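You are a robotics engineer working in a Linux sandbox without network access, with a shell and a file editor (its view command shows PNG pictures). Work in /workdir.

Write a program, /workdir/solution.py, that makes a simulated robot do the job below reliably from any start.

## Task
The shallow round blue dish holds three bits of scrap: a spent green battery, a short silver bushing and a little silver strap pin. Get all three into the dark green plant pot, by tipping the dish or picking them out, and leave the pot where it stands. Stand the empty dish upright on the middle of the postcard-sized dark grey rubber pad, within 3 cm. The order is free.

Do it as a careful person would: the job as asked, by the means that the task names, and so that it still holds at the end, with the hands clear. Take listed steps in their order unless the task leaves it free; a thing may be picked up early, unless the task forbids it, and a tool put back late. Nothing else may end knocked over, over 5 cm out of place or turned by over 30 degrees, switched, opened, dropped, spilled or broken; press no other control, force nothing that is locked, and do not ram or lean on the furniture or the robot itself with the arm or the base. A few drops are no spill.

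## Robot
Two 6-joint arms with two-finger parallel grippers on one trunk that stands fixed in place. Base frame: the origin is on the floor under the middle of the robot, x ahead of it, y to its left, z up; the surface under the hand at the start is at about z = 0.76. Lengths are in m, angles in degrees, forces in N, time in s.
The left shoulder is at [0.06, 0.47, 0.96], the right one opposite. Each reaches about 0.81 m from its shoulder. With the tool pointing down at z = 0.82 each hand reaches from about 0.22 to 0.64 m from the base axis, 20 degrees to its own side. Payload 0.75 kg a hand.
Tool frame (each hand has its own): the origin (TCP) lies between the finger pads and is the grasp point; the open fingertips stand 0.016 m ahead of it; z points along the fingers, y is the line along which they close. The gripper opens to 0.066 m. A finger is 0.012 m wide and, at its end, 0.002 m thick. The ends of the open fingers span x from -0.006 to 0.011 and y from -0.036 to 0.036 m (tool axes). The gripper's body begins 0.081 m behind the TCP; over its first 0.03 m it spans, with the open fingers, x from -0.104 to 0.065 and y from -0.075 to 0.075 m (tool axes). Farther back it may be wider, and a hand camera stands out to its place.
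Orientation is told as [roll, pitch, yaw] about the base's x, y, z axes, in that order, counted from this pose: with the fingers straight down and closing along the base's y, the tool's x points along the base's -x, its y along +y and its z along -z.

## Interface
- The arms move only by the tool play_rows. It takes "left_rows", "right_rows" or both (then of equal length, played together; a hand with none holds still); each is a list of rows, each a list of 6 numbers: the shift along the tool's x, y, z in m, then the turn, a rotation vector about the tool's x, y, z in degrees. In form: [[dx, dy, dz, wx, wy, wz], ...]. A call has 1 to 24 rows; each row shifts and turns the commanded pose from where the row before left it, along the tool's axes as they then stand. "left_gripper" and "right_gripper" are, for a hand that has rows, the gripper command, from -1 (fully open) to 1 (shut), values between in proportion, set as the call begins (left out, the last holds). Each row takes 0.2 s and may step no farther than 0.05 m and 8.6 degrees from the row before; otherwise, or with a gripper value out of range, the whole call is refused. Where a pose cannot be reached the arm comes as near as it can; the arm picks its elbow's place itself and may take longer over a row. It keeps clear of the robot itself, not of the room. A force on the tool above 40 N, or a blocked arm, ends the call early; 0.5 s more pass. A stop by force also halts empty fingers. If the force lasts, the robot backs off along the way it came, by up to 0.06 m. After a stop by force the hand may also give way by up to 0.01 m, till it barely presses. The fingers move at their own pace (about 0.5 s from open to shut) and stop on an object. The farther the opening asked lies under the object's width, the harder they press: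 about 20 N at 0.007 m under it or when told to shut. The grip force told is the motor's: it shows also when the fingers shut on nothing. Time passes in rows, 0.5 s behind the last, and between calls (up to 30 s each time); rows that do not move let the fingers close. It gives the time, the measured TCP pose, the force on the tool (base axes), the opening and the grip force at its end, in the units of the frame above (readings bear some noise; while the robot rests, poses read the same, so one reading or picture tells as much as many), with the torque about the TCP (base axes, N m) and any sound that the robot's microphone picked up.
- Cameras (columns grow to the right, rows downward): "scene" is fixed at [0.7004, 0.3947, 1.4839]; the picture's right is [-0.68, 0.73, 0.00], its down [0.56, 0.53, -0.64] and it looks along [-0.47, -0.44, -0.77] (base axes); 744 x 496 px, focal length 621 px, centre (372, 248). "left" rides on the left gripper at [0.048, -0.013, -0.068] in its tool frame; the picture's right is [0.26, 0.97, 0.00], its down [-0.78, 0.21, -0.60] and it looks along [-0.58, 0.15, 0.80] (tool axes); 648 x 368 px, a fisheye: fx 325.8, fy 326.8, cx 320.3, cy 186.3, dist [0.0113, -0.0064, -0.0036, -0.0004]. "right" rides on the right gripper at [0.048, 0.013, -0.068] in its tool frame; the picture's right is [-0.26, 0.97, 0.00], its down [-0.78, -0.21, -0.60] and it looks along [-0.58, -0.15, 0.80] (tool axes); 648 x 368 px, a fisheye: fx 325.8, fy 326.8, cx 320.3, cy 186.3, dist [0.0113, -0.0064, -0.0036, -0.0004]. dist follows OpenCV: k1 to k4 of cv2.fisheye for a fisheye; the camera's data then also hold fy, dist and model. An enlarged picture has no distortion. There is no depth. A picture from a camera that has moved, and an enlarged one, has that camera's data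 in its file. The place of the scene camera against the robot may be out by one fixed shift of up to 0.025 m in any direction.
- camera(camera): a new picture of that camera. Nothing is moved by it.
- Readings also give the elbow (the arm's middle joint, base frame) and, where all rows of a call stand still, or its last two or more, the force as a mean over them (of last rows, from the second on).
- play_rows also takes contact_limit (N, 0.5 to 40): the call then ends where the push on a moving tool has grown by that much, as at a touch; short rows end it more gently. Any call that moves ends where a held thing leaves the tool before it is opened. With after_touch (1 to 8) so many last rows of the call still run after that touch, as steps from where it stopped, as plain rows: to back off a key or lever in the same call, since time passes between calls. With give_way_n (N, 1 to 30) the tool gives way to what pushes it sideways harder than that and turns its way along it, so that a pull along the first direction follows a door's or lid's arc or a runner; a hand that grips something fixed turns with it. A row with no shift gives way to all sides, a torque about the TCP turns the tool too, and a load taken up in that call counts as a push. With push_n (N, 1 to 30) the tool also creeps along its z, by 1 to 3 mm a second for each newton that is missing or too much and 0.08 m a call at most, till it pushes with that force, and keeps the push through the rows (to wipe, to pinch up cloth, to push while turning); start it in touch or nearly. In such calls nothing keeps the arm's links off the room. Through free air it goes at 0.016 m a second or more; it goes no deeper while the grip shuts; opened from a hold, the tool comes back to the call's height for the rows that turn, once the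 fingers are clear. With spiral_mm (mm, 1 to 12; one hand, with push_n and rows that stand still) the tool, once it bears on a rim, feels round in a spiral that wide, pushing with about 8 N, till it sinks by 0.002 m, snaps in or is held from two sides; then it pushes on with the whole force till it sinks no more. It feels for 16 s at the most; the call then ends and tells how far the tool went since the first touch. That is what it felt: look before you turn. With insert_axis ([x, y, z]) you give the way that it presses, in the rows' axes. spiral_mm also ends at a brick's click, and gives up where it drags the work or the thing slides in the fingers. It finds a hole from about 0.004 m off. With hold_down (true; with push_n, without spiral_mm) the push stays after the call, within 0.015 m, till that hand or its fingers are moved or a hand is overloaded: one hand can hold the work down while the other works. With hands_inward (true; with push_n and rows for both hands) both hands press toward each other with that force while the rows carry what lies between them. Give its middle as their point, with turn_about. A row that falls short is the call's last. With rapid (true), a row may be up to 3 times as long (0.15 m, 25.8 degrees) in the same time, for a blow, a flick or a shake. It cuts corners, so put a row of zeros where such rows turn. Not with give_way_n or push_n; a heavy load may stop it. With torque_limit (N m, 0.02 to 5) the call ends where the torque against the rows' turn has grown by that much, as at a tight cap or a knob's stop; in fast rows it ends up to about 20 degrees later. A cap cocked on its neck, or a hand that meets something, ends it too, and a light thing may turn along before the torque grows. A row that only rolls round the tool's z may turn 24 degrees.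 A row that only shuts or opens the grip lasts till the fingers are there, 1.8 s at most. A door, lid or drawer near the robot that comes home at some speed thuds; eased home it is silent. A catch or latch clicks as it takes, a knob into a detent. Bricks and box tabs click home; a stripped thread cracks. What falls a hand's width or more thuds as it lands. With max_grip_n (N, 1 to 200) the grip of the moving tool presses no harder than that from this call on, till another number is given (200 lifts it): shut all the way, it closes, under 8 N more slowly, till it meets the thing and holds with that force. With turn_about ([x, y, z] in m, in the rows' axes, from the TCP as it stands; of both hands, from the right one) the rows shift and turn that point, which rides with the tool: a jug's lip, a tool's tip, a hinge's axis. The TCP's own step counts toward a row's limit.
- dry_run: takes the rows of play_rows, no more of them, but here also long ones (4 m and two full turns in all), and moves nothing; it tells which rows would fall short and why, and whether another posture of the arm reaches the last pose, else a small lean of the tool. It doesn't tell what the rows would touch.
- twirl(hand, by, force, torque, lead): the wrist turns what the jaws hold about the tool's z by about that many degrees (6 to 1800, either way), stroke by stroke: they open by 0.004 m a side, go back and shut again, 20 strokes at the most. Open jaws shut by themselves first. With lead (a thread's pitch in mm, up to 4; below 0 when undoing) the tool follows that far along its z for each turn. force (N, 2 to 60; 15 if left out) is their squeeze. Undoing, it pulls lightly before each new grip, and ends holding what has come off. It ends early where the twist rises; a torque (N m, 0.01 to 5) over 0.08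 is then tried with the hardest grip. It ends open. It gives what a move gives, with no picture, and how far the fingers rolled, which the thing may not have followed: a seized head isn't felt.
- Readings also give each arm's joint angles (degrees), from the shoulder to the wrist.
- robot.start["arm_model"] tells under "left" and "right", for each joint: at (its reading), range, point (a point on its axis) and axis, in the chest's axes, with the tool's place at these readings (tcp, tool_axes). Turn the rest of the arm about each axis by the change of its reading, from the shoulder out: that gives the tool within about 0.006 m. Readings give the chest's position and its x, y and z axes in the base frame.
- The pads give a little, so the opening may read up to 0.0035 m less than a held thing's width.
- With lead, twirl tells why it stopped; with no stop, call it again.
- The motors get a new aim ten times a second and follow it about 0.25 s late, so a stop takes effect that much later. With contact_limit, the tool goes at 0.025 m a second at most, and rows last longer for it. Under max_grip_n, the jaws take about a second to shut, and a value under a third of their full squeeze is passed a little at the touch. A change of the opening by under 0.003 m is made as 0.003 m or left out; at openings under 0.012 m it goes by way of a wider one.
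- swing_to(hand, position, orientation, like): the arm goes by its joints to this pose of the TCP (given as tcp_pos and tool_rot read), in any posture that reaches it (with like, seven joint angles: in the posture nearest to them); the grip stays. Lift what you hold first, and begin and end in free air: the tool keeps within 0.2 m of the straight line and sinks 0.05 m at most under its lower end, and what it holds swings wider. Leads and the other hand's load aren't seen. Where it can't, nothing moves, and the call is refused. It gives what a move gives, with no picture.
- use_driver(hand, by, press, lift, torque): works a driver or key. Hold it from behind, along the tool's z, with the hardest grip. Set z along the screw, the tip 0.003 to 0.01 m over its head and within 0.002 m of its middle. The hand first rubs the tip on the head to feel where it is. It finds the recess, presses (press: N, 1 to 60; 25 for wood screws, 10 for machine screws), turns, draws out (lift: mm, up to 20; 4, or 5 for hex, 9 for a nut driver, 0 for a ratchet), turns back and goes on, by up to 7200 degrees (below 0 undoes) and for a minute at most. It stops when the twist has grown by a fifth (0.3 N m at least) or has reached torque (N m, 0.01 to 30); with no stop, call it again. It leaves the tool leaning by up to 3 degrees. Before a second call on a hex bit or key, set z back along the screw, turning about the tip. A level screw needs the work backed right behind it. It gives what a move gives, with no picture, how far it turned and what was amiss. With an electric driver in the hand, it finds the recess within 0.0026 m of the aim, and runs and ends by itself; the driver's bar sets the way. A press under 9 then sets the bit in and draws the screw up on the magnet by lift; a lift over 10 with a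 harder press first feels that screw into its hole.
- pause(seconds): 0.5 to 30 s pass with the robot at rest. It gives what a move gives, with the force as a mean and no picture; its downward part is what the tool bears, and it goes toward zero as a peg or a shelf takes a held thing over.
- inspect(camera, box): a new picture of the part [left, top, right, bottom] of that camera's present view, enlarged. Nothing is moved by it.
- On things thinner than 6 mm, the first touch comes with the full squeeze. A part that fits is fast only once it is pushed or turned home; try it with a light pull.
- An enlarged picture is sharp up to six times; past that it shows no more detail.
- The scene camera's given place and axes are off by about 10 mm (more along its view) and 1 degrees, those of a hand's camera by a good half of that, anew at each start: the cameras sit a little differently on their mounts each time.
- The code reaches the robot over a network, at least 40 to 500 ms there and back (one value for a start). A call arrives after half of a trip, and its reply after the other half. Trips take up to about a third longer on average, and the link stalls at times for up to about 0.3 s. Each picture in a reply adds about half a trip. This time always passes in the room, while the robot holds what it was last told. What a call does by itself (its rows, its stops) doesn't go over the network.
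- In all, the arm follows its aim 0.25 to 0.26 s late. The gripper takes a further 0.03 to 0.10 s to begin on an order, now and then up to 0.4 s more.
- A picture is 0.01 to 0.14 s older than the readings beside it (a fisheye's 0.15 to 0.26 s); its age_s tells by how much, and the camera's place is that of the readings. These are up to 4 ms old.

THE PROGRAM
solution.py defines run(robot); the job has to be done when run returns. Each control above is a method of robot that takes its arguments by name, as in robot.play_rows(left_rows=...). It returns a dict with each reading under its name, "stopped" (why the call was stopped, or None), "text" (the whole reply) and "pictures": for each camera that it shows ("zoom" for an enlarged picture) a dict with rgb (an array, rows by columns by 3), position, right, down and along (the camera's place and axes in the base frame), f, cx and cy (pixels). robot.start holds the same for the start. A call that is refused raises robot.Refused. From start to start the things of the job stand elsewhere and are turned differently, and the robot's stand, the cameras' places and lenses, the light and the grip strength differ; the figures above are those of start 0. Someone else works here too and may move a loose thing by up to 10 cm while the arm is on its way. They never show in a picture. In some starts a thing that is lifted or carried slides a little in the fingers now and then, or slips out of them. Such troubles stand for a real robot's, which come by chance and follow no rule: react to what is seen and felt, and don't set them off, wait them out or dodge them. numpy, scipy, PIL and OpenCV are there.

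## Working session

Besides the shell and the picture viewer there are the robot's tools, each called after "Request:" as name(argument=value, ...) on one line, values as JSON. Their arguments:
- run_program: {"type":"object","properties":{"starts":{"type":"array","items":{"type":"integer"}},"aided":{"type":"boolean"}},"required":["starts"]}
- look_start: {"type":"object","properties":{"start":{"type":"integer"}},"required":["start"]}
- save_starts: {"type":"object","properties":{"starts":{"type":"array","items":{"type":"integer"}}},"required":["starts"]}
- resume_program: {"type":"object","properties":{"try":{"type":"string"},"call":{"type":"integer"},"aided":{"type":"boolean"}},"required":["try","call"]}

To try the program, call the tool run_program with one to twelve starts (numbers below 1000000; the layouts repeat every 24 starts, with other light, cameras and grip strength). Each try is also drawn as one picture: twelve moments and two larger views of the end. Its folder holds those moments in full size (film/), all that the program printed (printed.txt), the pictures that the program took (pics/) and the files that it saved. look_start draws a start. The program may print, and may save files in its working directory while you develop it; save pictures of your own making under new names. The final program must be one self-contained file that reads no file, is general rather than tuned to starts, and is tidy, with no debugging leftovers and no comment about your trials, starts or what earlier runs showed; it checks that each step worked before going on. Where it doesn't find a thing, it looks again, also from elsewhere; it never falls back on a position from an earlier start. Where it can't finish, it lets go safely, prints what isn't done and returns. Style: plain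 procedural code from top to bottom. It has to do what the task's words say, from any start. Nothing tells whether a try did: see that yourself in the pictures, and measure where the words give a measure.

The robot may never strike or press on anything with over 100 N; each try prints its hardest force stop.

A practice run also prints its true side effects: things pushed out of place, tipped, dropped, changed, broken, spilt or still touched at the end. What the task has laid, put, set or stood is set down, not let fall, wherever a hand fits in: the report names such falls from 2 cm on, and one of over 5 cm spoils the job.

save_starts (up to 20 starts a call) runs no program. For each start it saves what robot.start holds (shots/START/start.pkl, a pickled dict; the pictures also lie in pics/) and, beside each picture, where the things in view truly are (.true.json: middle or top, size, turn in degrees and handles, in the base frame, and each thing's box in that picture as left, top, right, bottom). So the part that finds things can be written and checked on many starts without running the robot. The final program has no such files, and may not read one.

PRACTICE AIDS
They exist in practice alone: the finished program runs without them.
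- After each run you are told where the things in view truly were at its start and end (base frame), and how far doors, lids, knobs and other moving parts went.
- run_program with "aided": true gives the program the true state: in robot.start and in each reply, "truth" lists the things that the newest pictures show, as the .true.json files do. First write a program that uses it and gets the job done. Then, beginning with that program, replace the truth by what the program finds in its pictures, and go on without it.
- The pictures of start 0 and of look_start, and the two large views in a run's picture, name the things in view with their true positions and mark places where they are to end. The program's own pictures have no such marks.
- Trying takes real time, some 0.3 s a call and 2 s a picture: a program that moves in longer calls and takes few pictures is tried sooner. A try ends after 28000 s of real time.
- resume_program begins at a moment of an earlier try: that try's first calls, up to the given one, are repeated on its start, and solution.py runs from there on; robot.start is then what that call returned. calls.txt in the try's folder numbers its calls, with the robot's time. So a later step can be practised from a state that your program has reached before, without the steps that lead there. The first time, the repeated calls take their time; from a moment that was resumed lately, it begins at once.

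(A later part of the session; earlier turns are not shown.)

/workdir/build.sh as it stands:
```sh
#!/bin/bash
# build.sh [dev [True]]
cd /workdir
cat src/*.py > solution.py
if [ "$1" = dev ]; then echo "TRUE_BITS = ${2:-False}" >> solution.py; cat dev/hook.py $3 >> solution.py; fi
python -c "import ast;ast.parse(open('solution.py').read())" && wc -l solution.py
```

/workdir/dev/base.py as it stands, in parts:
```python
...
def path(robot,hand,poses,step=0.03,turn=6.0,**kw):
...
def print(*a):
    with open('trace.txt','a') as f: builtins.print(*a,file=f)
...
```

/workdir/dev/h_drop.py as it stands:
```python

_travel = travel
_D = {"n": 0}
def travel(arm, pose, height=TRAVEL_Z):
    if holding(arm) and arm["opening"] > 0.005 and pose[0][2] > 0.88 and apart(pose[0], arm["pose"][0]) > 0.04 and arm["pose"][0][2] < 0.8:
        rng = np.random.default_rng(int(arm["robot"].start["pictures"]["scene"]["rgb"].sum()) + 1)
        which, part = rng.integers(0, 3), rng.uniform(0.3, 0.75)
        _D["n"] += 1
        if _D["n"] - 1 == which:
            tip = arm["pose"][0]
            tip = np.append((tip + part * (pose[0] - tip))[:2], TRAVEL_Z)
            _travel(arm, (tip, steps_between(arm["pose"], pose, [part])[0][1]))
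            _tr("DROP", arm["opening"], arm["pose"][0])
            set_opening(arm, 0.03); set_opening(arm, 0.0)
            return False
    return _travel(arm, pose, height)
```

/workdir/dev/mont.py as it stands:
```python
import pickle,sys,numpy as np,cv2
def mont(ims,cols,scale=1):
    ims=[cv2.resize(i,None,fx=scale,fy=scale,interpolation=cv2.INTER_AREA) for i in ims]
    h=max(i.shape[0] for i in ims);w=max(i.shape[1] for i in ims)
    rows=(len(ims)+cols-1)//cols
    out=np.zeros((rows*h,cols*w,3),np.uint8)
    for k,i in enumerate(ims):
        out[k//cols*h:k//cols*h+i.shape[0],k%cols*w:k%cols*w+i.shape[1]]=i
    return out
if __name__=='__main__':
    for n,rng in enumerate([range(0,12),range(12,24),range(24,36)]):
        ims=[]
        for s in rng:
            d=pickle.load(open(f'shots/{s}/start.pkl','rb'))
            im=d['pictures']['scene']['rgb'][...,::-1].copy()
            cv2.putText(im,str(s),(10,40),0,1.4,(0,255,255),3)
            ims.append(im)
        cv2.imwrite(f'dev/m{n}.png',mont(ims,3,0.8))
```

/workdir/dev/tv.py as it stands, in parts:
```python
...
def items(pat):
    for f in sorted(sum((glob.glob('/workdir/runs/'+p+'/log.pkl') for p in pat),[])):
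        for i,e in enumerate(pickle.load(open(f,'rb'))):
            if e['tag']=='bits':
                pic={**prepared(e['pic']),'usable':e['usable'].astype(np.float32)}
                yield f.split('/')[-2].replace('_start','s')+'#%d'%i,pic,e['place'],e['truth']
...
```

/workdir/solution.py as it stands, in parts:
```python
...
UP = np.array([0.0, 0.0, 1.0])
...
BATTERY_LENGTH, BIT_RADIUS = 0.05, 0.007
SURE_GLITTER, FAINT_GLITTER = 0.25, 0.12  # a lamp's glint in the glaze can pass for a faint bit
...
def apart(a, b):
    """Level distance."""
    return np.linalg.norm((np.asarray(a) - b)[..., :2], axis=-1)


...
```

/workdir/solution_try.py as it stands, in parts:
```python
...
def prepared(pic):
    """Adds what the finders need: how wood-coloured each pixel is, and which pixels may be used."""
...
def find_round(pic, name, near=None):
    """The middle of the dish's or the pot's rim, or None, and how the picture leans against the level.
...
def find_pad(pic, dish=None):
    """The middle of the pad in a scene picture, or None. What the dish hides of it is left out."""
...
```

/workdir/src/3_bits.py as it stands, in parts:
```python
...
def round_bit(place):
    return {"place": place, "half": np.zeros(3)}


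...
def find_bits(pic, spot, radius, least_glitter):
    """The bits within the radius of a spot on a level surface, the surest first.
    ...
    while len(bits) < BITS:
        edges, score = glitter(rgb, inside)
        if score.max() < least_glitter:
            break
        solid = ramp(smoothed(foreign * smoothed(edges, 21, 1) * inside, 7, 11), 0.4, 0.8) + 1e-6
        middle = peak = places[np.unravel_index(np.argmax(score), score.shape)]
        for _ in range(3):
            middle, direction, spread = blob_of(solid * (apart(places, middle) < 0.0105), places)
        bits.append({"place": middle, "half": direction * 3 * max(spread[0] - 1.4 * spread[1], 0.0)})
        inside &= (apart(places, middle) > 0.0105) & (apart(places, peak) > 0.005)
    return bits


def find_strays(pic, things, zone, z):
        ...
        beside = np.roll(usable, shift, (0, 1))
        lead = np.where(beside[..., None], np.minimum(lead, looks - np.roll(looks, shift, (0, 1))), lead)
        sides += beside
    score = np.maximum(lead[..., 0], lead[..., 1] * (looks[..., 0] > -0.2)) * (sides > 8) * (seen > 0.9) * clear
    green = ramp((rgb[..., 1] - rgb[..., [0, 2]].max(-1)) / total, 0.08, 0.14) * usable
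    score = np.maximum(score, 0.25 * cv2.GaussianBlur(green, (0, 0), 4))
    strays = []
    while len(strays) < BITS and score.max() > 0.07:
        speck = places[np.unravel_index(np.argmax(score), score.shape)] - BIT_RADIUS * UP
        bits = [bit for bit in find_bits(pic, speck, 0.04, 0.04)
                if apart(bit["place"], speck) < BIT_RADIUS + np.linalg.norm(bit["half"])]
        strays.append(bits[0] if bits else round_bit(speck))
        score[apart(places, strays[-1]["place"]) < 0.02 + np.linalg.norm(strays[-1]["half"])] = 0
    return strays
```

View /workdir/dev/c.png

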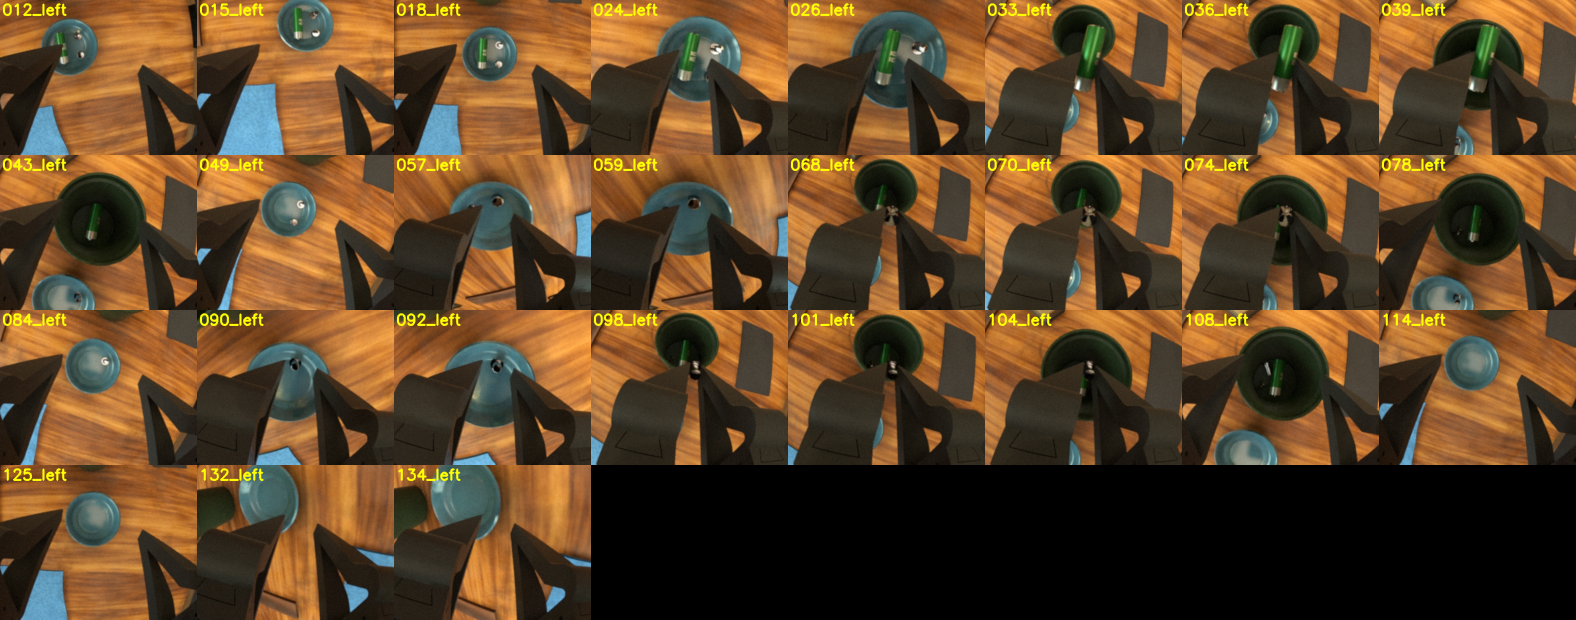

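```bash
cd /workdir && python - <<'E'
import cv2,numpy as np
im=cv2.imread('runs/027_start130/pics/108_left.png');print(im.shape)
c=im[60:240,215:395];c=(255*(c/255.)**0.55).astype(np.uint8)
cv2.imwrite('dev/c.png',cv2.resize(c,None,fx=3,fy=3,interpolation=cv2.INTER_CUBIC))
E
python - <<'E'
import sys,glob,json,os
exec(''.join(open(f).read() for f in sorted(glob.glob('/workdir/src/*.py'))))
for d in sorted(glob.glob('/workdir/runs/027_start*')):
    fs=sorted(glob.glob(d+'/pics/*scene.json'),key=lambda f:int(os.path.basename(f).split('_')[0]))
    def load(f):
        p={k:(np.array(v) if k in('position','right','down','along') else v) for k,v in json.load(open(f)).items()}
        p['rgb']=cv2.imread(f[:-5]+'.png')[...,::-1];return prepared(p)
    a=load(fs[1]);b=load(fs[-1])
    da=find_round(a,'dish')[0];db=find_round(b,'dish')[0]
    pa=find_pad(a,da);pb=find_pad(b,db)
    print(d[-3:],'dish-pad',np.round((db-pb)[:2]*1e3,1),'pad change',np.round((pb-pa)[:2]*1e3,1))
E
```

```text
(368, 648, 3)
121 dish-pad [ 1.7 -4.5] pad change [-0.3  0.3]
122 dish-pad [0.1 1.5] pad change [ 0.1 -0. ]
123 dish-pad [1.3 7. ] pad change [-0.3 -0.1]
124 dish-pad [-3.2  3.5] pad change [-0.9 -1.9]
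125 dish-pad [ 3.4 -1.2] pad change [-0.1 -0.1]
126 dish-pad [0.2 2.3] pad change [ 1.1 -0.1]
127 dish-pad [-7.1  3. ] pad change [ 0.1 -0.1]
128 dish-pad [3.3 3. ] pad change [ 0.2 -0.5]
129 dish-pad [ -5.4 -13.8] pad change [ 0.2 -0.2]
130 dish-pad [0.2 1.5] pad change [ 0.2 -0.1]
131 dish-pad [-0.5  9.1] pad change [0.5 0.1]
132 dish-pad [-1.4  8.2] pad change [-0.5 -0.2]
```

View /workdir/dev/c.png

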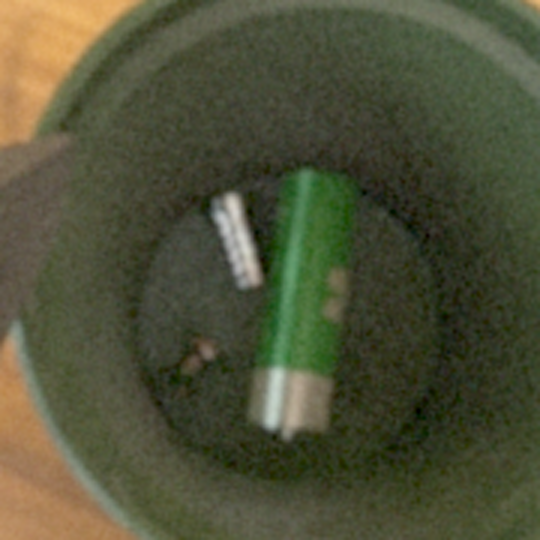

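```bash
cd /workdir && cp solution.py solution_v027.py && cat dev/v.py | head -20; time python dev/t_merge.py
```

```text
# v.py cols scale run:idx,idx|tag ...   draws the logged pictures with masks and fits
import sys,pickle,glob;sys.path.insert(0,'/workdir/dev')
from mont import mont
exec(''.join(open(f).read() for f in sorted(glob.glob('/workdir/src/*.py'))))
def load(run): return pickle.load(open(glob.glob('/workdir/runs/'+run+'/log.pkl')[0],'rb'))
def draw(e,label):
    pic=e['pic'];im=pic['rgb'][...,::-1].copy()
    cs,_=cv2.findContours((~e['usable']).astype(np.uint8),cv2.RETR_LIST,cv2.CHAIN_APPROX_NONE);cv2.drawContours(im,cs,-1,(255,0,255),1)
    if e.get('place') is not None and 'lean' in e:
        th=DISH if 'dish' in e['tag'] else POT;pv=pic.get('tip',np.zeros(3))
        for r,d in th['rings'][::2]:
            for u in project(pic,(circle(r,48)-d*UP+e['place']-pv)@e['lean'].T+pv):cv2.circle(im,tuple(np.clip(u,-99,999).round().astype(int)),1,(0,255,0),-1)
    if im.shape[0]>368: im=cv2.resize(im,None,fx=368/im.shape[0],fy=368/im.shape[0],interpolation=cv2.INTER_AREA)
    cv2.putText(im,label+' '+e['tag'],(5,22),0,0.7,(0,255,255),2);return im
if __name__=='__main__':
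    ims=[]
    for a in sys.argv[3:]:
        run,sel=a.split(':');L=load(run)
        idx=[int(i) for i in sel.split(',')] if sel[0].isdigit() else [i for i,e in enumerate(L) if e['tag']==sel.replace('_',' ')]
        ims+=[draw(L[i],run.split('start')[-1]+'#%d'%i) for i in idx]
014_start24  36 strap pin     z0.765 err  4.3 merged  4.3 0mm/0.50
014_start24  39 strap pin     z0.765 err  4.5 merged  4.5 0mm/0.40
014_start24  42 strap pin     z0.765 err  2.2 merged  2.2 0mm/0.41
014_start24  45 strap pin     z0.765 err  1.7 merged  1.7 0mm/0.49
014_start26 113 tuner bushing z0.765 err  4.3 merged  4.3 0mm/0.35
014_start26 116 tuner bushing z0.765 err  5.7 merged  5.7 0mm/0.41
014_start26 119 tuner bushing z0.765 err  3.0 merged  8.2 0mm/0.33 16mm/0.05
014_start26 122 tuner bushing z0.765 err  3.3 merged  4.5 0mm/0.29 15mm/0.04
014_start28  45 tuner bushing z0.768 err  2.4 merged  2.4 0mm/0.24
014_start28  48 tuner bushing z0.768 err  0.5 merged  6.5 9mm/0.16 15mm/0.13
014_start28  51 tuner bushing z0.768 err 11.2 merged  4.9 0mm/0.17 17mm/0.14
014_start28  54 tuner bushing z0.768 err  4.0 merged  4.0 0mm/0.17
014_start28  57 tuner bushing z0.768 err  4.9 merged  4.7 17mm/0.16 0mm/0.07 12mm/0.04
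014_start28  60 tuner bushing z0.768 err  1.7 merged  1.7 0mm/0.24
014_start28 120 tuner bushing z0.768 err 19.2 merged 12.9 0mm/0.36 13mm/0.05
014_start28 123 tuner bushing z0.768 err 18.5 merged 15.2 0mm/0.40 18mm/0.08
014_start28 126 tuner bushing z0.768 err  8.5 merged  8.5 0mm/0.32
014_start28 129 tuner bushing z0.768 err 14.3 merged 10.6 0mm/0.37 18mm/0.08
014_start28 132 tuner bushing z0.768 err  9.4 merged  9.4 0mm/0.28
014_start28 135 tuner bushing z0.768 err  8.4 merged  8.4 0mm/0.22
014_start32  63 tuner bushing z0.768 err 18.6 merged 24.0 0mm/0.32 20mm/0.12
014_start32 116 tuner bushing z0.768 err  2.0 merged  2.0 0mm/0.68
014_start32 119 tuner bushing z0.768 err  1.8 merged  1.8 0mm/0.60
014_start32 122 tuner bushing z0.768 err  1.6 merged  1.6 0mm/0.64
014_start32 125 tuner bushing z0.768 err  1.0 merged  1.0 0mm/0.63
014_start32 128 tuner bushing z0.768 err  0.8 merged  0.8 0mm/0.64
014_start32 131 tuner bushing z0.768 err  1.1 merged  1.1 0mm/0.67
014_start32 134 tuner bushing z0.768 err  0.8 merged  0.8 0mm/0.51
014_start33  40 tuner bushing z0.765 err  2.8 merged  2.8 0mm/0.30
014_start33  43 tuner bushing z0.765 err  2.3 merged  6.3 0mm/0.36 11mm/0.05
014_start33  46 tuner bushing z0.765 err  2.2 merged  2.2 0mm/0.28
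014_start33  58 tuner bushing z0.765 err  4.9 merged  4.9 0mm/0.38
014_start33  61 tuner bushing z0.765 err  4.5 merged  4.5 0mm/0.39
014_start33  64 tuner bushing z0.765 err  4.5 merged  4.5 0mm/0.41
015_start25  50 tuner bushing z0.765 err  2.3 merged  5.4 0mm/0.39 14mm/0.08
015_start25  53 tuner bushing z0.765 err  2.0 merged  5.8 0mm/0.32 14mm/0.07
015_start25  56 tuner bushing z0.765 err 11.1 merged  6.1 0mm/0.33 12mm/0.05
015_start25  59 tuner bushing z0.765 err 11.6 merged  6.7 0mm/0.32 12mm/0.07
015_start26  35 tuner bushing z0.765 err  8.0 merged  0.6 0mm/0.37 16mm/0.28
015_start26  38 tuner bushing z0.765 err  7.8 merged  0.5 0mm/0.45 15mm/0.26
015_start26  41 tuner bushing z0.765 err  5.2 merged  2.8 0mm/0.51 16mm/0.23
015_start27  37 tuner bushing z0.765 err  4.7 merged  2.8 0mm/0.45 15mm/0.25 11mm/0.05
015_start27  40 tuner bushing z0.765 err  3.6 merged  9.2 0mm/0.40 15mm/0.20
015_start28  42 tuner bushing z0.765 err 17.1 merged 10.4 14mm/0.30 0mm/0.10 41mm/0.04
015_start28  45 tuner bushing z0.765 err 16.4 merged 10.1 13mm/0.33 0mm/0.10 40mm/0.06
015_start28  48 tuner bushing z0.765 err 11.4 merged  8.7 9mm/0.36 11mm/0.11 38mm/0.07
015_start28  51 tuner bushing z0.765 err 16.6 merged  8.8 16mm/0.31 0mm/0.12 34mm/0.06
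015_start28  54 tuner bushing z0.765 err  9.6 merged  9.0 7mm/0.34 12mm/0.09 37mm/0.08
015_start28  57 tuner bushing z0.765 err 15.7 merged  9.1 14mm/0.31 0mm/0.10 40mm/0.06
015_start29  41 strap pin     z0.766 err  4.9 merged  4.9 0mm/0.52 35mm/0.10
015_start29  44 strap pin     z0.766 err  4.8 merged  4.8 0mm/0.52 35mm/0.13
026_start25  42 tuner bushing z0.768 err  4.9 merged  3.6 0mm/0.47 11mm/0.12
026_start25  45 tuner bushing z0.768 err  3.3 merged  7.5 0mm/0.49 11mm/0.09
026_start25  48 tuner bushing z0.768 err 10.4 merged 10.4 0mm/0.43
026_start25  51 tuner bushing z0.768 err 11.6 merged  6.7 0mm/0.40 12mm/0.12
026_start25  62 tuner bushing z0.768 err  7.6 merged  2.8 0mm/0.43 16mm/0.35
026_start25  65 tuner bushing z0.768 err  6.5 merged  4.7 17mm/0.45 0mm/0.36
026_start25  76 tuner bushing z0.768 err  9.1 merged  2.7 16mm/0.39 0mm/0.35
026_start25  79 tuner bushing z0.768 err  6.3 merged  4.1 17mm/0.44 0mm/0.43
026_start25 109 tuner bushing z0.768 err  9.3 merged  4.2 0mm/0.36 19mm/0.35
026_start25 112 tuner bushing z0.768 err  8.8 merged  3.9 0mm/0.44 17mm/0.36
026_start25 115 tuner bushing z0.768 err 12.1 merged 12.1 0mm/0.38
026_start25 118 tuner bushing z0.768 err 14.0 merged 14.0 0mm/0.34
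026_start27  42 tuner bushing z0.765 err  2.9 merged  2.9 0mm/0.31
026_start27  45 tuner bushing z0.765 err  2.5 merged  2.5 0mm/0.26
026_start27  48 tuner bushing z0.765 err  2.5 merged  2.5 0mm/0.32
026_start29  37 strap pin     z0.766 err  3.5 merged  3.5 0mm/0.54 29mm/0.09
026_start29  40 strap pin     z0.766 err  4.4 merged  4.4 0mm/0.48 29mm/0.09
026_start32  37 tuner bushing z0.765 err  4.2 merged  3.2 0mm/0.26 15mm/0.05 34mm/0.04
026_start32  40 tuner bushing z0.765 err  5.5 merged  1.9 0mm/0.24 13mm/0.12
026_start32  43 tuner bushing z0.765 err  2.9 merged  6.4 0mm/0.29 18mm/0.16
real	0m22.246s
user	0m24.461s
sys	0m12.032s
```

```bash
cd /workdir && cat runs/026_start25/printed.txt | cut -c1-200 | tail -90; cat dev/hook.py
```

```text
Not done: only 2 of the 3 bits are known to be in the pot.


# ================= development hooks
import pickle as _pk, builtins as _b
np.set_printoptions(suppress=True, precision=4, linewidth=220)
_MV = []
_LOG, _T = [], {"truth": None, "time": 0}
def _tr(*a):
    with open("trace.txt", "a") as f: _b.print("%6.1f" % _T["time"], *a, file=f)
def _true(n):
    for t in _T["truth"] or []:
        if t["name"] == n: return t
class _R:
    def __init__(s, r): s.r, s.start, s.Refused = r, r.start, r.Refused
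    def __getattr__(s, n):
        def call(**k):
            r = getattr(s.r, n)(**k)
            if "time" in r: _T["time"] = r["time"]; _T["last"] = r
            if r.get("truth") and r.get("pictures"): _T["truth"] = r["truth"]
            if r.get("stopped"): _tr("STOP", r["stopped"])
            if n == "camera": _T["raw"] = r
            return r
        return call
def _keep(tag, pic, **k):
    _LOG.append(dict(tag=tag, time=_T["time"], truth=_T["truth"], pic={a: b for a, b in pic.items() if a not in ("smooth", "warmth", "usable")}, usable=pic["usable"] > 0.5, **k))
_follow = follow
def follow(arm, poses, touching=False):
    q0 = joints_for(arm["hand"], arm["pose"])[0]; c0 = joints_for(arm["hand"], arm["command"])[0]
    ok = _follow(arm, poses, touching)
    _MV.append(dict(q0=q0, c0=c0, path=np.array([joints_for(arm["hand"], p)[0] for p in poses]), c=joints_for(arm["hand"], arm["command"])[0], q=joints_for(arm["hand"], arm["pose"])[0], rising=arm["rising"].copy(), touching=touching, ok=ok, hand=arm["hand"], reach=apart(poses[-1][0], SHOULDER[arm["hand"]]) + 0.02, F=_T["last"][arm["hand"] + "_force"], time=_T["time"]))
    q, st = joints_for(arm["hand"], arm["pose"])
    _tr("  go", arm["hand"][0], poses[-1][0].round(3), "err", ((arm["pose"][0] - poses[-1][0]) * 1000).round(1), "deg", Rotation.from_matrix(arm["pose"][1] @ poses[-1][1].T).as_rotvec(degrees=True).round(1), "q", q.round(0), "st %.3f" % st, "F", _T["last"][arm["hand"] + "_force"], "w", arm["opening"], "" if ok else "STOPPED")
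    return ok
_set_opening = set_opening
def set_opening(arm, o):
    p0, was = arm["pose"][0], arm["opening"]
    _set_opening(arm, o); _tr("  grip", round(o, 4), "->", arm["opening"], "drift", ((arm["pose"][0] - p0) * 1000).round(1))
    if 0.012 < was < 0.015 and o > was and p0[2] > 0.82 and TRUE_BITS and False:
        _keep("released", prepared(arm["robot"].camera(camera="scene")["pictures"]["scene"]))
_fo = fit_outline
def fit_outline(*a):
    r = _fo(*a); _T["fit"] = (round(float(r[1]), 2), round(float(r[2]), 2)); return r
_find_round = find_round
def find_round(pic, name, near=None):
    _T["fit"] = None
    p, lean = _find_round(pic, name, near)
    t = _true("pick dish" if name == "dish" else "plant pot")
    _keep(("hand " if "tip" in pic else "scene ") + name, pic, place=p, lean=lean, near=near) if "tip" in pic or name == "dish" else None
    _tr("see#%d" % (len(_LOG) - 1), "hand" if "tip" in pic else "scene", name, p, "lean", Rotation.from_matrix(lean).as_rotvec(degrees=True).round(1)[:2], _T["fit"], "vs true", None if t is None or p is None else ((p - [*t["centre"][:2], t["foot_top_z"][1]]) * 1000).round(0))
    return p, lean
_fit_mount = fit_mount
def fit_mount(pic, o):
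    m = _fit_mount(pic, o); _tr("mount", (m[1] * 1000).round(1), _T["fit"]); return m
def _true_bits(dish):
    d = _true("pick dish"); out = []
    for n in ("aa battery", "tuner bushing", "strap pin"):
        t = _true(n)
        if t and d and apart(t["centre"], np.array(d["centre"])) < 0.045 and t["centre"][2] < 0.8:
            half = about_z(t["yaw"]) @ [0.018, 0, 0] if n == "aa battery" else np.zeros(3)
            out.append({"place": np.append((dish + np.array(t["centre"]) - d["centre"])[:2], dish[2] - DISH_DEPTH), "half": half, "name": n})
    return out
_find_bits = find_bits
_glitter = glitter
def glitter(rgb, inside):
    r = _glitter(rgb, inside); _T.setdefault("gl", []).append(round(float(r[1].max()), 2)); return r
def find_bits(pic, spot, radius, least):
    _T["gl"] = []
    bits = _find_bits(pic, spot, radius, least)
    dish = spot + DISH_DEPTH * UP
    tb = _true_bits(dish) if radius == 0.039 else []
    if radius != 0.039: return bits
    _keep("bits", pic, place=dish, radius=radius, bits=bits)
    _tr("bits#%d" % (len(_LOG) - 1), spot, radius, _T["gl"], [(((b["place"] - dish)[:2] * 1000).round(1), (b["half"][:2] * 1000).round(0)) for b in bits], "true", [((b["place"] - dish)[:2] * 1000).round(0) for b in tb])
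    return bits
_strays = find_strays
def find_strays(pic, things, zone, z):
    r = _strays(pic, things, zone, z); _keep("stray", pic, things=things, zone=zone, z=z, found=r)
    _tr("strays#%d" % (len(_LOG) - 1), [(b["place"].round(3), (b["half"][:2] * 1000).round(0)) for b in r], "true", [t["centre"] for t in _T["truth"] or [] if t["name"] in ("aa battery", "tuner bushing", "strap pin") and apart(t["centre"], things["pot"]) > 0.03]); return r
def _wrap(name, show=lambda r: r):
    f = globals()[name]
    def g(*a, **k):
        r = f(*a, **k); _tr(name, "->", show(r)); return r
    globals()[name] = g
for _n in ("pick_from_dish", "pick_from_bench", "put_back", "feel_down", "bring_dish_in", "fetch_stray", "dish_on_pad", "drop_in_pot", "carry_dish", "home_in", "find_pad", "park"): _wrap(_n)
_pp = plan_pick
def plan_pick(hand, bit, others, pot, dish=None):
    r = _pp(hand, bit, others, pot, dish)
    if others or dish is not None: _tr("plan_pick", round(float(r[0]), 2), r[1][:, 1].round(2), r[1][:, 2].round(2))
    return r
_wrap("plan_release", lambda r: (round(float(r[0]), 2), r[1], round(float(np.degrees(np.arccos(-r[2][2, 2]))))))
_wrap("plan_carry", lambda r: round(float(r[0]), 2))
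_wrap("handiest", lambda r: (round(float(r[0]), 2), r[1]["hand"]))
_run = run
def run(robot):
    try: _run(_R(robot))
    finally:
        _pk.dump(_LOG, open("log.pkl", "wb")); _pk.dump(_MV, open("moves.pkl", "wb")); _tr("end")
```

```bash
cd /workdir && python - <<'E'
p='src/3_bits.py';s=open(p).read()
s=s.replace('''        bits.append({"place": middle, "half": direction * 3 * max(spread[0] - 1.4 * spread[1], 0.0)})
''','''        half = direction * 3 * max(spread[0] - 1.4 * spread[1], 0.0)
        bits.append({"place": middle, "half": half, "chrome": score.max() > FAINT_GLITTER})
''')
s=s.replace('''def find_strays(pic, things, zone, z):''','''def bit_at(pic, speck):
    """The bit that a speck on the bench belongs to. Chrome that mirrors the wood may show only at its two ends."""
    bits = find_bits(pic, speck, 0.04, 0.04)
    ends = [bit["place"] for bit in bits if bit.get("chrome") and apart(bit["place"], speck) < 0.02]
    if len(ends) == 2 and apart(*ends) < 0.02:
        return {"place": (ends[0] + ends[1]) / 2, "half": (ends[0] - ends[1]) / 4}
    bits = [bit for bit in bits if apart(bit["place"], speck) < BIT_RADIUS + np.linalg.norm(bit["half"])]
    return bits[0] if bits else round_bit(speck)


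def find_strays(pic, things, zone, z):''')
s=s.replace('''        speck = places[np.unravel_index(np.argmax(score), score.shape)] - BIT_RADIUS * UP
        bits = [bit for bit in find_bits(pic, speck, 0.04, 0.04)
                if apart(bit["place"], speck) < BIT_RADIUS + np.linalg.norm(bit["half"])]
        strays.append(bits[0] if bits else round_bit(speck))
''','''        strays.append(bit_at(pic, places[np.unravel_index(np.argmax(score), score.shape)] - BIT_RADIUS * UP))
''')
open(p,'w').write(s)
E
./build.sh; diff solution.py solution_v027.py; ./build.sh dev False dev/h_drop.py
```

```text
1167 solution.py
443,444c443
<         half = direction * 3 * max(spread[0] - 1.4 * spread[1], 0.0)
<         bits.append({"place": middle, "half": half, "chrome": score.max() > FAINT_GLITTER})
---
>         bits.append({"place": middle, "half": direction * 3 * max(spread[0] - 1.4 * spread[1], 0.0)})
449,458d447
< def bit_at(pic, speck):
<     """The bit that a speck on the bench belongs to. Chrome that mirrors the wood may show only at its two ends."""
<     bits = find_bits(pic, speck, 0.04, 0.04)
<     ends = [bit["place"] for bit in bits if bit.get("chrome") and apart(bit["place"], speck) < 0.02]
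<     if len(ends) == 2 and apart(*ends) < 0.02:
<         return {"place": (ends[0] + ends[1]) / 2, "half": (ends[0] - ends[1]) / 4}
<     bits = [bit for bit in bits if apart(bit["place"], speck) < BIT_RADIUS + np.linalg.norm(bit["half"])]
<     return bits[0] if bits else round_bit(speck)
< 
< 
488c477,480
<         strays.append(bit_at(pic, places[np.unravel_index(np.argmax(score), score.shape)] - BIT_RADIUS * UP))
---
>         speck = places[np.unravel_index(np.argmax(score), score.shape)] - BIT_RADIUS * UP
>         bits = [bit for bit in find_bits(pic, speck, 0.04, 0.04)
>                 if apart(bit["place"], speck) < BIT_RADIUS + np.linalg.norm(bit["half"])]
>         strays.append(bits[0] if bits else round_bit(speck))
1281 solution.py
```

Request:
run_program(starts=[24,25,26,28,30,31,33,35], aided=true)

```text
start 24: the program ran to its end; ended at 305 s after 165 calls; force stops 0; side effects: none; picture: runs/028_start24/film.png
truly, at the start (base frame, m): aa battery middle [0.512, 0.18, 0.774], turned -90.0 degrees; plant pot middle [0.47, -0.097, 0.803], turned 5.0 degrees; tuner bushing middle [0.484, 0.164, 0.775], turned -90.0 degrees; strap pin middle [0.484, 0.196, 0.772], turned -90.0 degrees; pick dish middle [0.5, 0.18, 0.772], turned -90.0 degrees; parts pad middle [0.288, 0.084, 0.761], turned 107.0 degrees; sanding block middle [0.62, -0.03, 0.773], turned -20.0 degrees
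truly, at the end (base frame, m): plant pot middle [0.472, -0.102, 0.803], turned 4.0 degrees; pick dish middle [0.292, 0.093, 0.774], turned -142.0 degrees; parts pad middle [0.288, 0.084, 0.761], turned 107.0 degrees
truly, parts that move: amp volume knob turns from 0 (shut) to 300 (open) degrees: 0 at the start, 0 to 0 on the way, 0 at the end; amp tone knob turns from 0 (shut) to 300 (open) degrees: 150 at the start, 150 to 150 on the way, 150 at the end

start 25: the program ran to its end; ended at 348 s after 173 calls; force stops 0; side effects: none; picture: runs/028_start25/film.png
truly, at the start (base frame, m): aa battery middle [0.512, 0.18, 0.774], turned -90.0 degrees; plant pot middle [0.498, -0.026, 0.803], turned -157.0 degrees; tuner bushing middle [0.484, 0.164, 0.775], turned -90.0 degrees; strap pin middle [0.484, 0.196, 0.772], turned -90.0 degrees; pick dish middle [0.5, 0.18, 0.772], turned -90.0 degrees; parts pad middle [0.299, 0.034, 0.761], turned 120.0 degrees; sanding block middle [0.62, -0.03, 0.773], turned -20.0 degrees; cross screwdriver middle [0.6, -0.26, 0.775], turned -82.0 degrees
truly, at the end (base frame, m): plant pot middle [0.498, -0.028, 0.803], turned -157.0 degrees; pick dish middle [0.297, 0.037, 0.774], turned -149.0 degrees; parts pad middle [0.299, 0.034, 0.761], turned 120.0 degrees; guitar pick middle [0.581, 0.608, 0.761], turned 60.0 degrees
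truly, parts that move: amp volume knob turns from 0 (shut) to 300 (open) degrees: 0 at the start, 0 to 0 on the way, 0 at the end

start 26: the program ran to its end; ended at 307 s after 155 calls; force stops 0; side effects: none; picture: runs/028_start26/film.png
truly, at the start (base frame, m): aa battery middle [0.462, 0.08, 0.774], turned -90.0 degrees; plant pot middle [0.446, -0.064, 0.803], turned -106.0 degrees; tuner bushing middle [0.434, 0.064, 0.775], turned -90.0 degrees; strap pin middle [0.434, 0.096, 0.772], turned -90.0 degrees; pick dish middle [0.45, 0.08, 0.772], turned -90.0 degrees; parts pad middle [0.29, 0.067, 0.761], turned -138.0 degrees; sanding block middle [0.57, -0.13, 0.773], turned -20.0 degrees; cross screwdriver middle [0.55, -0.36, 0.775], turned -82.0 degrees; flat screwdriver middle [0.605, -0.36, 0.775], turned -86.0 degrees
truly, at the end (base frame, m): plant pot middle [0.446, -0.064, 0.803], turned -106.0 degrees; pick dish middle [0.294, 0.069, 0.774], turned -134.0 degrees; parts pad middle [0.29, 0.067, 0.761], turned -138.0 degrees; cross screwdriver middle [0.55, -0.36, 0.775], turned -82.0 degrees; flat screwdriver middle [0.605, -0.36, 0.775], turned -86.0 degrees; buffing cloth middle [0.603, 0.278, 0.763], its own corners [[0.496, 0.375, 0.763], [0.504, 0.178, 0.763], [0.703, 0.185, 0.763], [0.695, 0.382, 0.763]], 100% lying open

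start 28: the program ran to its end; ended at 270 s after 141 calls; force stops 0; side effects: none; picture: runs/028_start28/film.png
truly, at the start (base frame, m): aa battery middle [0.462, 0.03, 0.774], turned -90.0 degrees; plant pot middle [0.365, -0.119, 0.803], turned -134.0 degrees; tuner bushing middle [0.434, 0.014, 0.775], turned -90.0 degrees; strap pin middle [0.434, 0.046, 0.772], turned -90.0 degrees; pick dish middle [0.45, 0.03, 0.772], turned -90.0 degrees; parts pad middle [0.304, 0.033, 0.761], turned 176.0 degrees; sanding block middle [0.57, -0.18, 0.773], turned -20.0 degrees; buffing cloth middle [0.603, 0.228, 0.763], its own corners [[0.496, 0.325, 0.763], [0.504, 0.128, 0.763], [0.703, 0.135, 0.763], [0.695, 0.332, 0.763]], 100% lying open; rosewood blank middle [0.67, -0.05, 0.763], turned -87.0 degrees; cross screwdriver middle [0.55, -0.41, 0.775], turned -82.0 degrees
truly, at the end (base frame, m): plant pot middle [0.365, -0.12, 0.803], turned -134.0 degrees; pick dish middle [0.305, 0.039, 0.774], turned -132.0 degrees; parts pad middle [0.304, 0.033, 0.761], turned 176.0 degrees; cross screwdriver middle [0.55, -0.41, 0.775], turned -82.0 degrees; flat screwdriver middle [0.605, -0.41, 0.775], turned -86.0 degrees

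start 30: the program ran to its end; ended at 362 s after 179 calls; force stops 0; side effects: none; picture: runs/028_start30/film.png
truly, at the start (base frame, m): aa battery middle [0.512, 0.18, 0.774], turned -90.0 degrees; plant pot middle [0.446, -0.101, 0.803], turned 122.0 degrees; tuner bushing middle [0.484, 0.164, 0.775], turned -90.0 degrees; strap pin middle [0.484, 0.196, 0.772], turned -90.0 degrees; pick dish middle [0.5, 0.18, 0.772], turned -90.0 degrees; parts pad middle [0.323, 0.17, 0.761], turned 58.0 degrees; sanding block middle [0.62, -0.03, 0.773], turned -20.0 degrees; cross screwdriver middle [0.6, -0.26, 0.775], turned -82.0 degrees; flat screwdriver middle [0.655, -0.26, 0.775], turned -86.0 degrees
truly, at the end (base frame, m): plant pot middle [0.446, -0.101, 0.803], turned 122.0 degrees; pick dish middle [0.327, 0.167, 0.774], turned -135.0 degrees; parts pad middle [0.323, 0.17, 0.761], turned 58.0 degrees

start 31: the program ran to its end; ended at 297 s after 164 calls; force stops 0; side effects: none; picture: runs/028_start31/film.png
truly, at the start (base frame, m): aa battery middle [0.512, 0.18, 0.774], turned -90.0 degrees; plant pot middle [0.491, 0.014, 0.803], turned 156.0 degrees; tuner bushing middle [0.484, 0.164, 0.775], turned -90.0 degrees; strap pin middle [0.484, 0.196, 0.772], turned -90.0 degrees; pick dish middle [0.5, 0.18, 0.772], turned -90.0 degrees; parts pad middle [0.369, -0.033, 0.761], turned -76.0 degrees
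truly, at the end (base frame, m): plant pot middle [0.491, 0.014, 0.803], turned 156.0 degrees; pick dish middle [0.365, -0.026, 0.774], turned -90.0 degrees; parts pad middle [0.369, -0.033, 0.761], turned -76.0 degrees; guitar pick middle [0.581, 0.608, 0.761], turned 60.0 degrees

start 33: the program ran to its end; ended at 324 s after 171 calls; force stops 0; side effects: none; picture: runs/028_start33/film.png
truly, at the start (base frame, m): aa battery middle [0.462, 0.13, 0.774], turned -90.0 degrees; plant pot middle [0.463, -0.124, 0.803], turned -2.0 degrees; tuner bushing middle [0.434, 0.114, 0.775], turned -90.0 degrees; strap pin middle [0.434, 0.146, 0.772], turned -90.0 degrees; pick dish middle [0.45, 0.13, 0.772], turned -90.0 degrees; parts pad middle [0.301, 0.055, 0.761], turned 113.0 degrees; buffing cloth middle [0.603, 0.328, 0.763], its own corners [[0.496, 0.425, 0.763], [0.504, 0.228, 0.763], [0.703, 0.235, 0.763], [0.695, 0.432, 0.763]], 100% lying open; sanding block middle [0.57, -0.08, 0.773], turned -20.0 degrees; rosewood blank middle [0.67, 0.05, 0.763], turned -87.0 degrees
truly, at the end (base frame, m): plant pot middle [0.463, -0.125, 0.803], turned -2.0 degrees; pick dish middle [0.294, 0.049, 0.774], turned -138.0 degrees; parts pad middle [0.301, 0.055, 0.761], turned 113.0 degrees; cross screwdriver middle [0.55, -0.31, 0.775], turned -82.0 degrees; buffing cloth middle [0.603, 0.328, 0.763], its own corners [[0.496, 0.425, 0.763], [0.504, 0.228, 0.763], [0.703, 0.235, 0.763], [0.695, 0.432, 0.763]], 100% lying open; flat screwdriver middle [0.605, -0.31, 0.775], turned -86.0 degrees
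truly, parts that move: polisher switch turns from -24 (shut) to 24 (open) degrees: -24 at the start, -24 to -24 on the way, -24 at the end; amp gain knob turns from 0 (shut) to 300 (open) degrees: 90 at the start, 90 to 90 on the way, 90 at the end; amp tone knob turns from 0 (shut) to 300 (open) degrees: 150 at the start, 150 to 150 on the way, 150 at the end; amp volume knob turns from 0 (shut) to 300 (open) degrees: 0 at the start, 0 to 0 on the way, 0 at the end

start 35: the program ran to its end; ended at 371 s after 178 calls; force stops 0; side effects: none; picture: runs/028_start35/film.png
truly, at the start (base frame, m): aa battery middle [0.462, 0.08, 0.774], turned -90.0 degrees; plant pot middle [0.388, -0.112, 0.803], turned -155.0 degrees; tuner bushing middle [0.434, 0.064, 0.775], turned -90.0 degrees; strap pin middle [0.434, 0.096, 0.772], turned -90.0 degrees; pick dish middle [0.45, 0.08, 0.772], turned -90.0 degrees; parts pad middle [0.332, 0.104, 0.761], turned 83.0 degrees; buffing cloth middle [0.603, 0.278, 0.763], its own corners [[0.496, 0.374, 0.763], [0.504, 0.178, 0.763], [0.703, 0.185, 0.763], [0.695, 0.382, 0.763]], 100% lying open; sanding block middle [0.57, -0.13, 0.773], turned -20.0 degrees
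truly, at the end (base frame, m): plant pot middle [0.389, -0.113, 0.803], turned -155.0 degrees; pick dish middle [0.329, 0.109, 0.774], turned -125.0 degrees; parts pad middle [0.332, 0.104, 0.761], turned 83.0 degrees; cross screwdriver middle [0.55, -0.36, 0.775], turned -82.0 degrees; flat screwdriver middle [0.605, -0.36, 0.775], turned -86.0 degrees; buffing cloth middle [0.603, 0.278, 0.763], its own corners [[0.496, 0.374, 0.763], [0.504, 0.178, 0.763], [0.703, 0.185, 0.763], [0.695, 0.382, 0.763]], 100% lying open
truly, parts that move: amp volume knob turns from 0 (shut) to 300 (open) degrees: 0 at the start, 0 to 0 on the way, 0 at the end
```

```bash
cd /workdir && for d in runs/028_start*; do echo "== $d $(cat $d/printed.txt)"; grep -E "DROP|pick_from_bench|fetch_stray|drop_in_pot|pick_from_dish|put_back" $d/trace.txt | sed 's/^ *[0-9.]* //' | tr '\n' ';' | cut -c1-420; echo; done; python dev/chk.py runs/028_start*; ./build.sh
```

```text
== runs/028_start24 
pick_from_dish -> True;drop_in_pot -> True;pick_from_dish -> True;DROP 0.0105 [0.4546 0.0869 0.9157];drop_in_pot -> False;pick_from_dish -> True;drop_in_pot -> True;pick_from_bench -> True;drop_in_pot -> True;fetch_stray -> True;

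== runs/028_start25 
pick_from_dish -> True;drop_in_pot -> True;pick_from_dish -> True;DROP 0.0106 [0.465  0.0513 0.9175];drop_in_pot -> False;pick_from_dish -> True;drop_in_pot -> True;pick_from_bench -> True;drop_in_pot -> True;fetch_stray -> True;

== runs/028_start26 
pick_from_dish -> True;drop_in_pot -> True;pick_from_dish -> True;DROP 0.0083 [0.4352 0.0301 0.9168];drop_in_pot -> False;pick_from_dish -> True;drop_in_pot -> True;pick_from_bench -> True;drop_in_pot -> True;fetch_stray -> True;

== runs/028_start28 
pick_from_dish -> True;drop_in_pot -> True;pick_from_dish -> True;drop_in_pot -> True;pick_from_dish -> True;DROP 0.0 [0.4308 0.0171 0.8258];drop_in_pot -> False;pick_from_dish -> True;drop_in_pot -> True;

== runs/028_start30 
pick_from_dish -> True;DROP 0.013 [0.4684 0.0494 0.9153];drop_in_pot -> False;pick_from_dish -> False;pick_from_dish -> True;drop_in_pot -> True;pick_from_dish -> True;drop_in_pot -> True;pick_from_bench -> True;drop_in_pot -> True;fetch_stray -> True;

== runs/028_start31 
pick_from_dish -> True;drop_in_pot -> True;pick_from_dish -> True;DROP 0.0105 [0.4744 0.127  0.9162];drop_in_pot -> False;pick_from_dish -> True;drop_in_pot -> True;pick_from_bench -> True;drop_in_pot -> True;fetch_stray -> True;

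== runs/028_start33 
pick_from_dish -> True;drop_in_pot -> True;pick_from_dish -> True;drop_in_pot -> True;pick_from_dish -> True;DROP 0.0106 [0.4293 0.0447 0.918 ];drop_in_pot -> False;pick_from_bench -> False;pick_from_bench -> True;drop_in_pot -> True;fetch_stray -> True;

== runs/028_start35 
pick_from_dish -> True;drop_in_pot -> True;pick_from_dish -> True;drop_in_pot -> True;pick_from_dish -> True;DROP 0.0104 [0.3968 0.01   0.913 ];drop_in_pot -> False;pick_from_bench -> False;pick_from_bench -> True;drop_in_pot -> True;fetch_stray -> True;

1167 solution.py
```

View /workdir/dev/a.png

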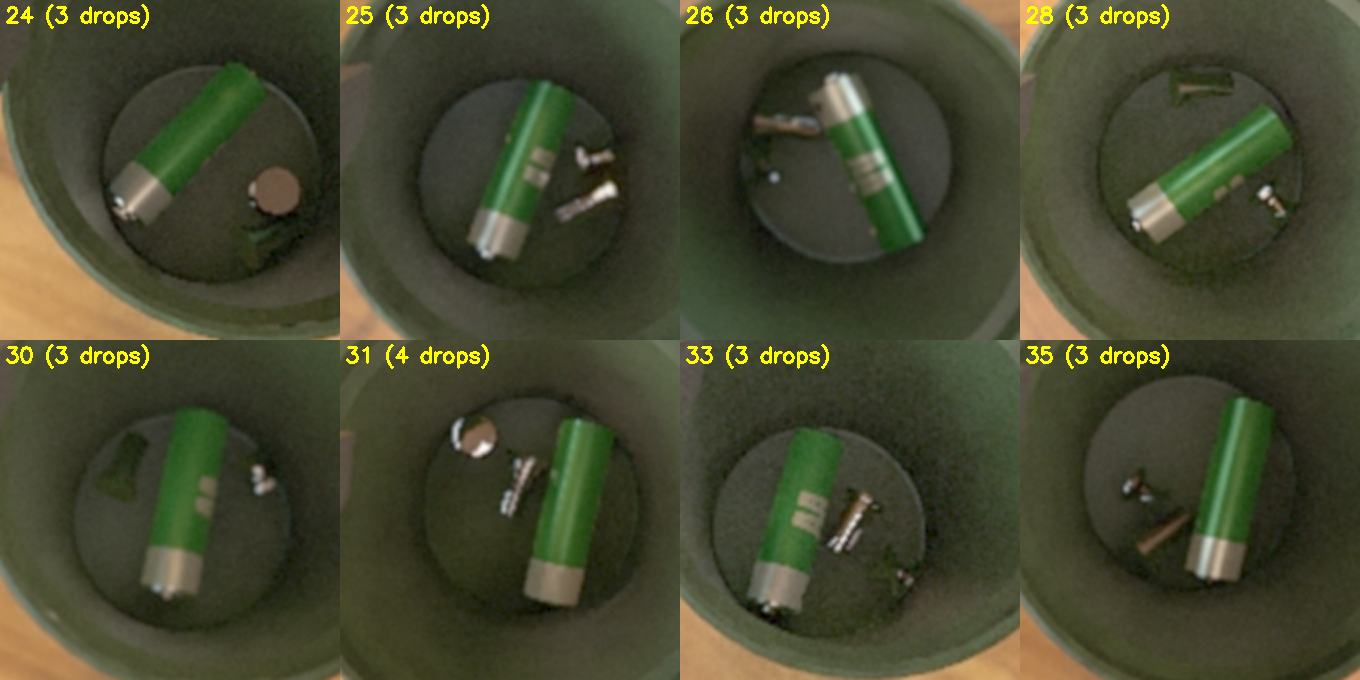

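```bash
cd /workdir && grep -n -B12 -A3 "DROP" runs/028_start28/trace.txt | cut -c1-230; echo; grep -n -B14 "pick_from_dish -> False" runs/028_start30/trace.txt | cut -c1-230; grep -cE "truth|pickle|open\(|_tr\(" solution.py; awk 'length>120' solution.py | wc -l; cp solution.py solution_v029.py
```

```text
100- 122.3   go l [0.434 0.01  0.811] err [ 0.9 -1.7 -0. ] deg [ 0.1 -0.2  0.3] q [-47.  65.  39. -12.  70. -94.] st 0.571 F [4.1, -4.4, 5.5] w 0.0254 
101- 123.6   go l [0.434 0.01  0.811] err [ 1.1 -1.5  0.1] deg [ 0.  -0.1  0.1] q [-47.  65.  39. -12.  70. -94.] st 0.571 F [11.4, -12.6, -5.2] w 0.0254 
102- 123.6 see#23 hand dish [0.4494 0.029  0.7834] lean [-0.6 -0.3] (0.62, 1.0) vs true [-1. -1. -1.]
103- 125.5   go l [0.433 0.012 0.795] err [-0.7  0.3  0.1] deg [-0.3 -0.2 -0. ] q [-46.  65.  42. -12.  67. -93.] st 0.565 F [2.1, -2.5, 4.8] w 0.0254 
104- 125.5 see#24 hand dish [0.4493 0.0293 0.7825] lean [-0.7 -0.3] (0.61, 1.0) vs true [-1. -1. -1.]
105- 125.5 home_in -> [0.4493 0.0293 0.7825]
106- 128.1   go l [0.433 0.012 0.77 ] err [0.7 0.1 0.7] deg [-0.3 -0.2 -0. ] q [-46.  67.  43. -13.  64. -92.] st 0.564 F [-2.1, 1.0, 6.3] w 0.0252 
107- 129.5   grip 0.0 -> 0.0106 drift [-0.6  0.4 -0.8]
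108- 129.5 pick_from_dish -> True
109- 129.5 plan_release -> (0.65, 0.01, 35)
110- 132.2 STOP stopped in row 6 (left hand): the held thing left the tool; the commanded pose is now the measured one
111- 132.2   go l [0.424 0.022 0.915] err [  6.7  -5.1 -89.2] deg [0.1 0.1 0.1] q [-46.  61.  43. -12.  70. -93.] st 0.565 F [8.1, -9.1, 1.7] w 0.0 STOPPED
112: 132.2 DROP 0.0 [0.4308 0.0171 0.8258]
113- 133.7   grip 0.03 -> 0.03 drift [ 0.4  0.5 -0.1]
114- 135.1   grip 0.0 -> 0.0 drift [-0.1 -0.4 -0.8]
115- 135.1 drop_in_pot -> False

55-  65.3 see#9 scene dish [0.5063 0.1384 0.7835] lean [-0. -0.] (0.83, 0.17) vs true [  4. -42.  -1.]
56-  65.3 see#9 scene pot [ 0.4562 -0.1512  0.845 ] lean [-0. -0.] (1.0, 1.0) vs true [ 10. -50.   0.]
57-  65.3 bits#10 [0.4994 0.181  0.7629] 0.039 [0.53, 0.39, 0.02] [(array([-15.5, -16.7]), array([-0., -0.])), (array([-16.8,  16.1]), array([-0.,  0.]))] true [array([-16., -16.]), array([-16.,  16.])]
58-  65.3 plan_pick 1.11 [ 0.77 -0.64  0.  ] [ 0.07  0.08 -0.99]
59-  65.3 plan_pick 1.84 [0.64 0.77 0.  ] [-0.08  0.07 -0.99]
60-  68.8   grip 0.025 -> 0.0253 drift [-0.9  0.4 -2.1]
61-  81.8   go l [0.484 0.164 0.807] err [-0.6 -0.8  0.4] deg [-0.1  0.1 -0.4] q [-39.  54.  60.   6.  66.  89.] st 0.525 F [1.5, -1.3, 5.3] w 0.0253 
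62-  83.0   go l [0.484 0.164 0.807] err [-0.3  0.  -0.6] deg [0.1 0.  0. ] q [-39.  54.  60.   7.  66.  89.] st 0.525 F [-4.2, 3.8, 3.2] w 0.0253 
63-  83.0 see#11 hand dish [0.5024 0.1792 0.7828] lean [ 0.9 -0.6] (0.51, 1.0) vs true [ 0. -1. -1.]
64-  85.1   go l [0.487 0.163 0.794] err [-1.1 -0.1 -0.1] deg [ 0.1 -0.1 -0.1] q [-39.  55.  59.   7.  65.  89.] st 0.526 F [-16.9, 13.2, 2.6] w 0.0253 
65-  85.1 see#12 hand dish [0.502  0.1791 0.7831] lean [ 0.8 -0.8] (0.48, 1.0) vs true [-0. -1. -1.]
66-  85.1 home_in -> [0.502  0.1791 0.7831]
67-  87.2   go l [0.487 0.162 0.77 ] err [-1.3  0.1 -0.7] deg [ 0.1  0.2 -0.1] q [-39.  58.  60.   7.  62.  88.] st 0.525 F [-4.9, 4.2, 4.2] w 0.0253 
68-  88.7   grip 0.0 -> 0.0 drift [-0.1  0.1 -0.3]
69:  88.7 pick_from_dish -> False
0
0
```

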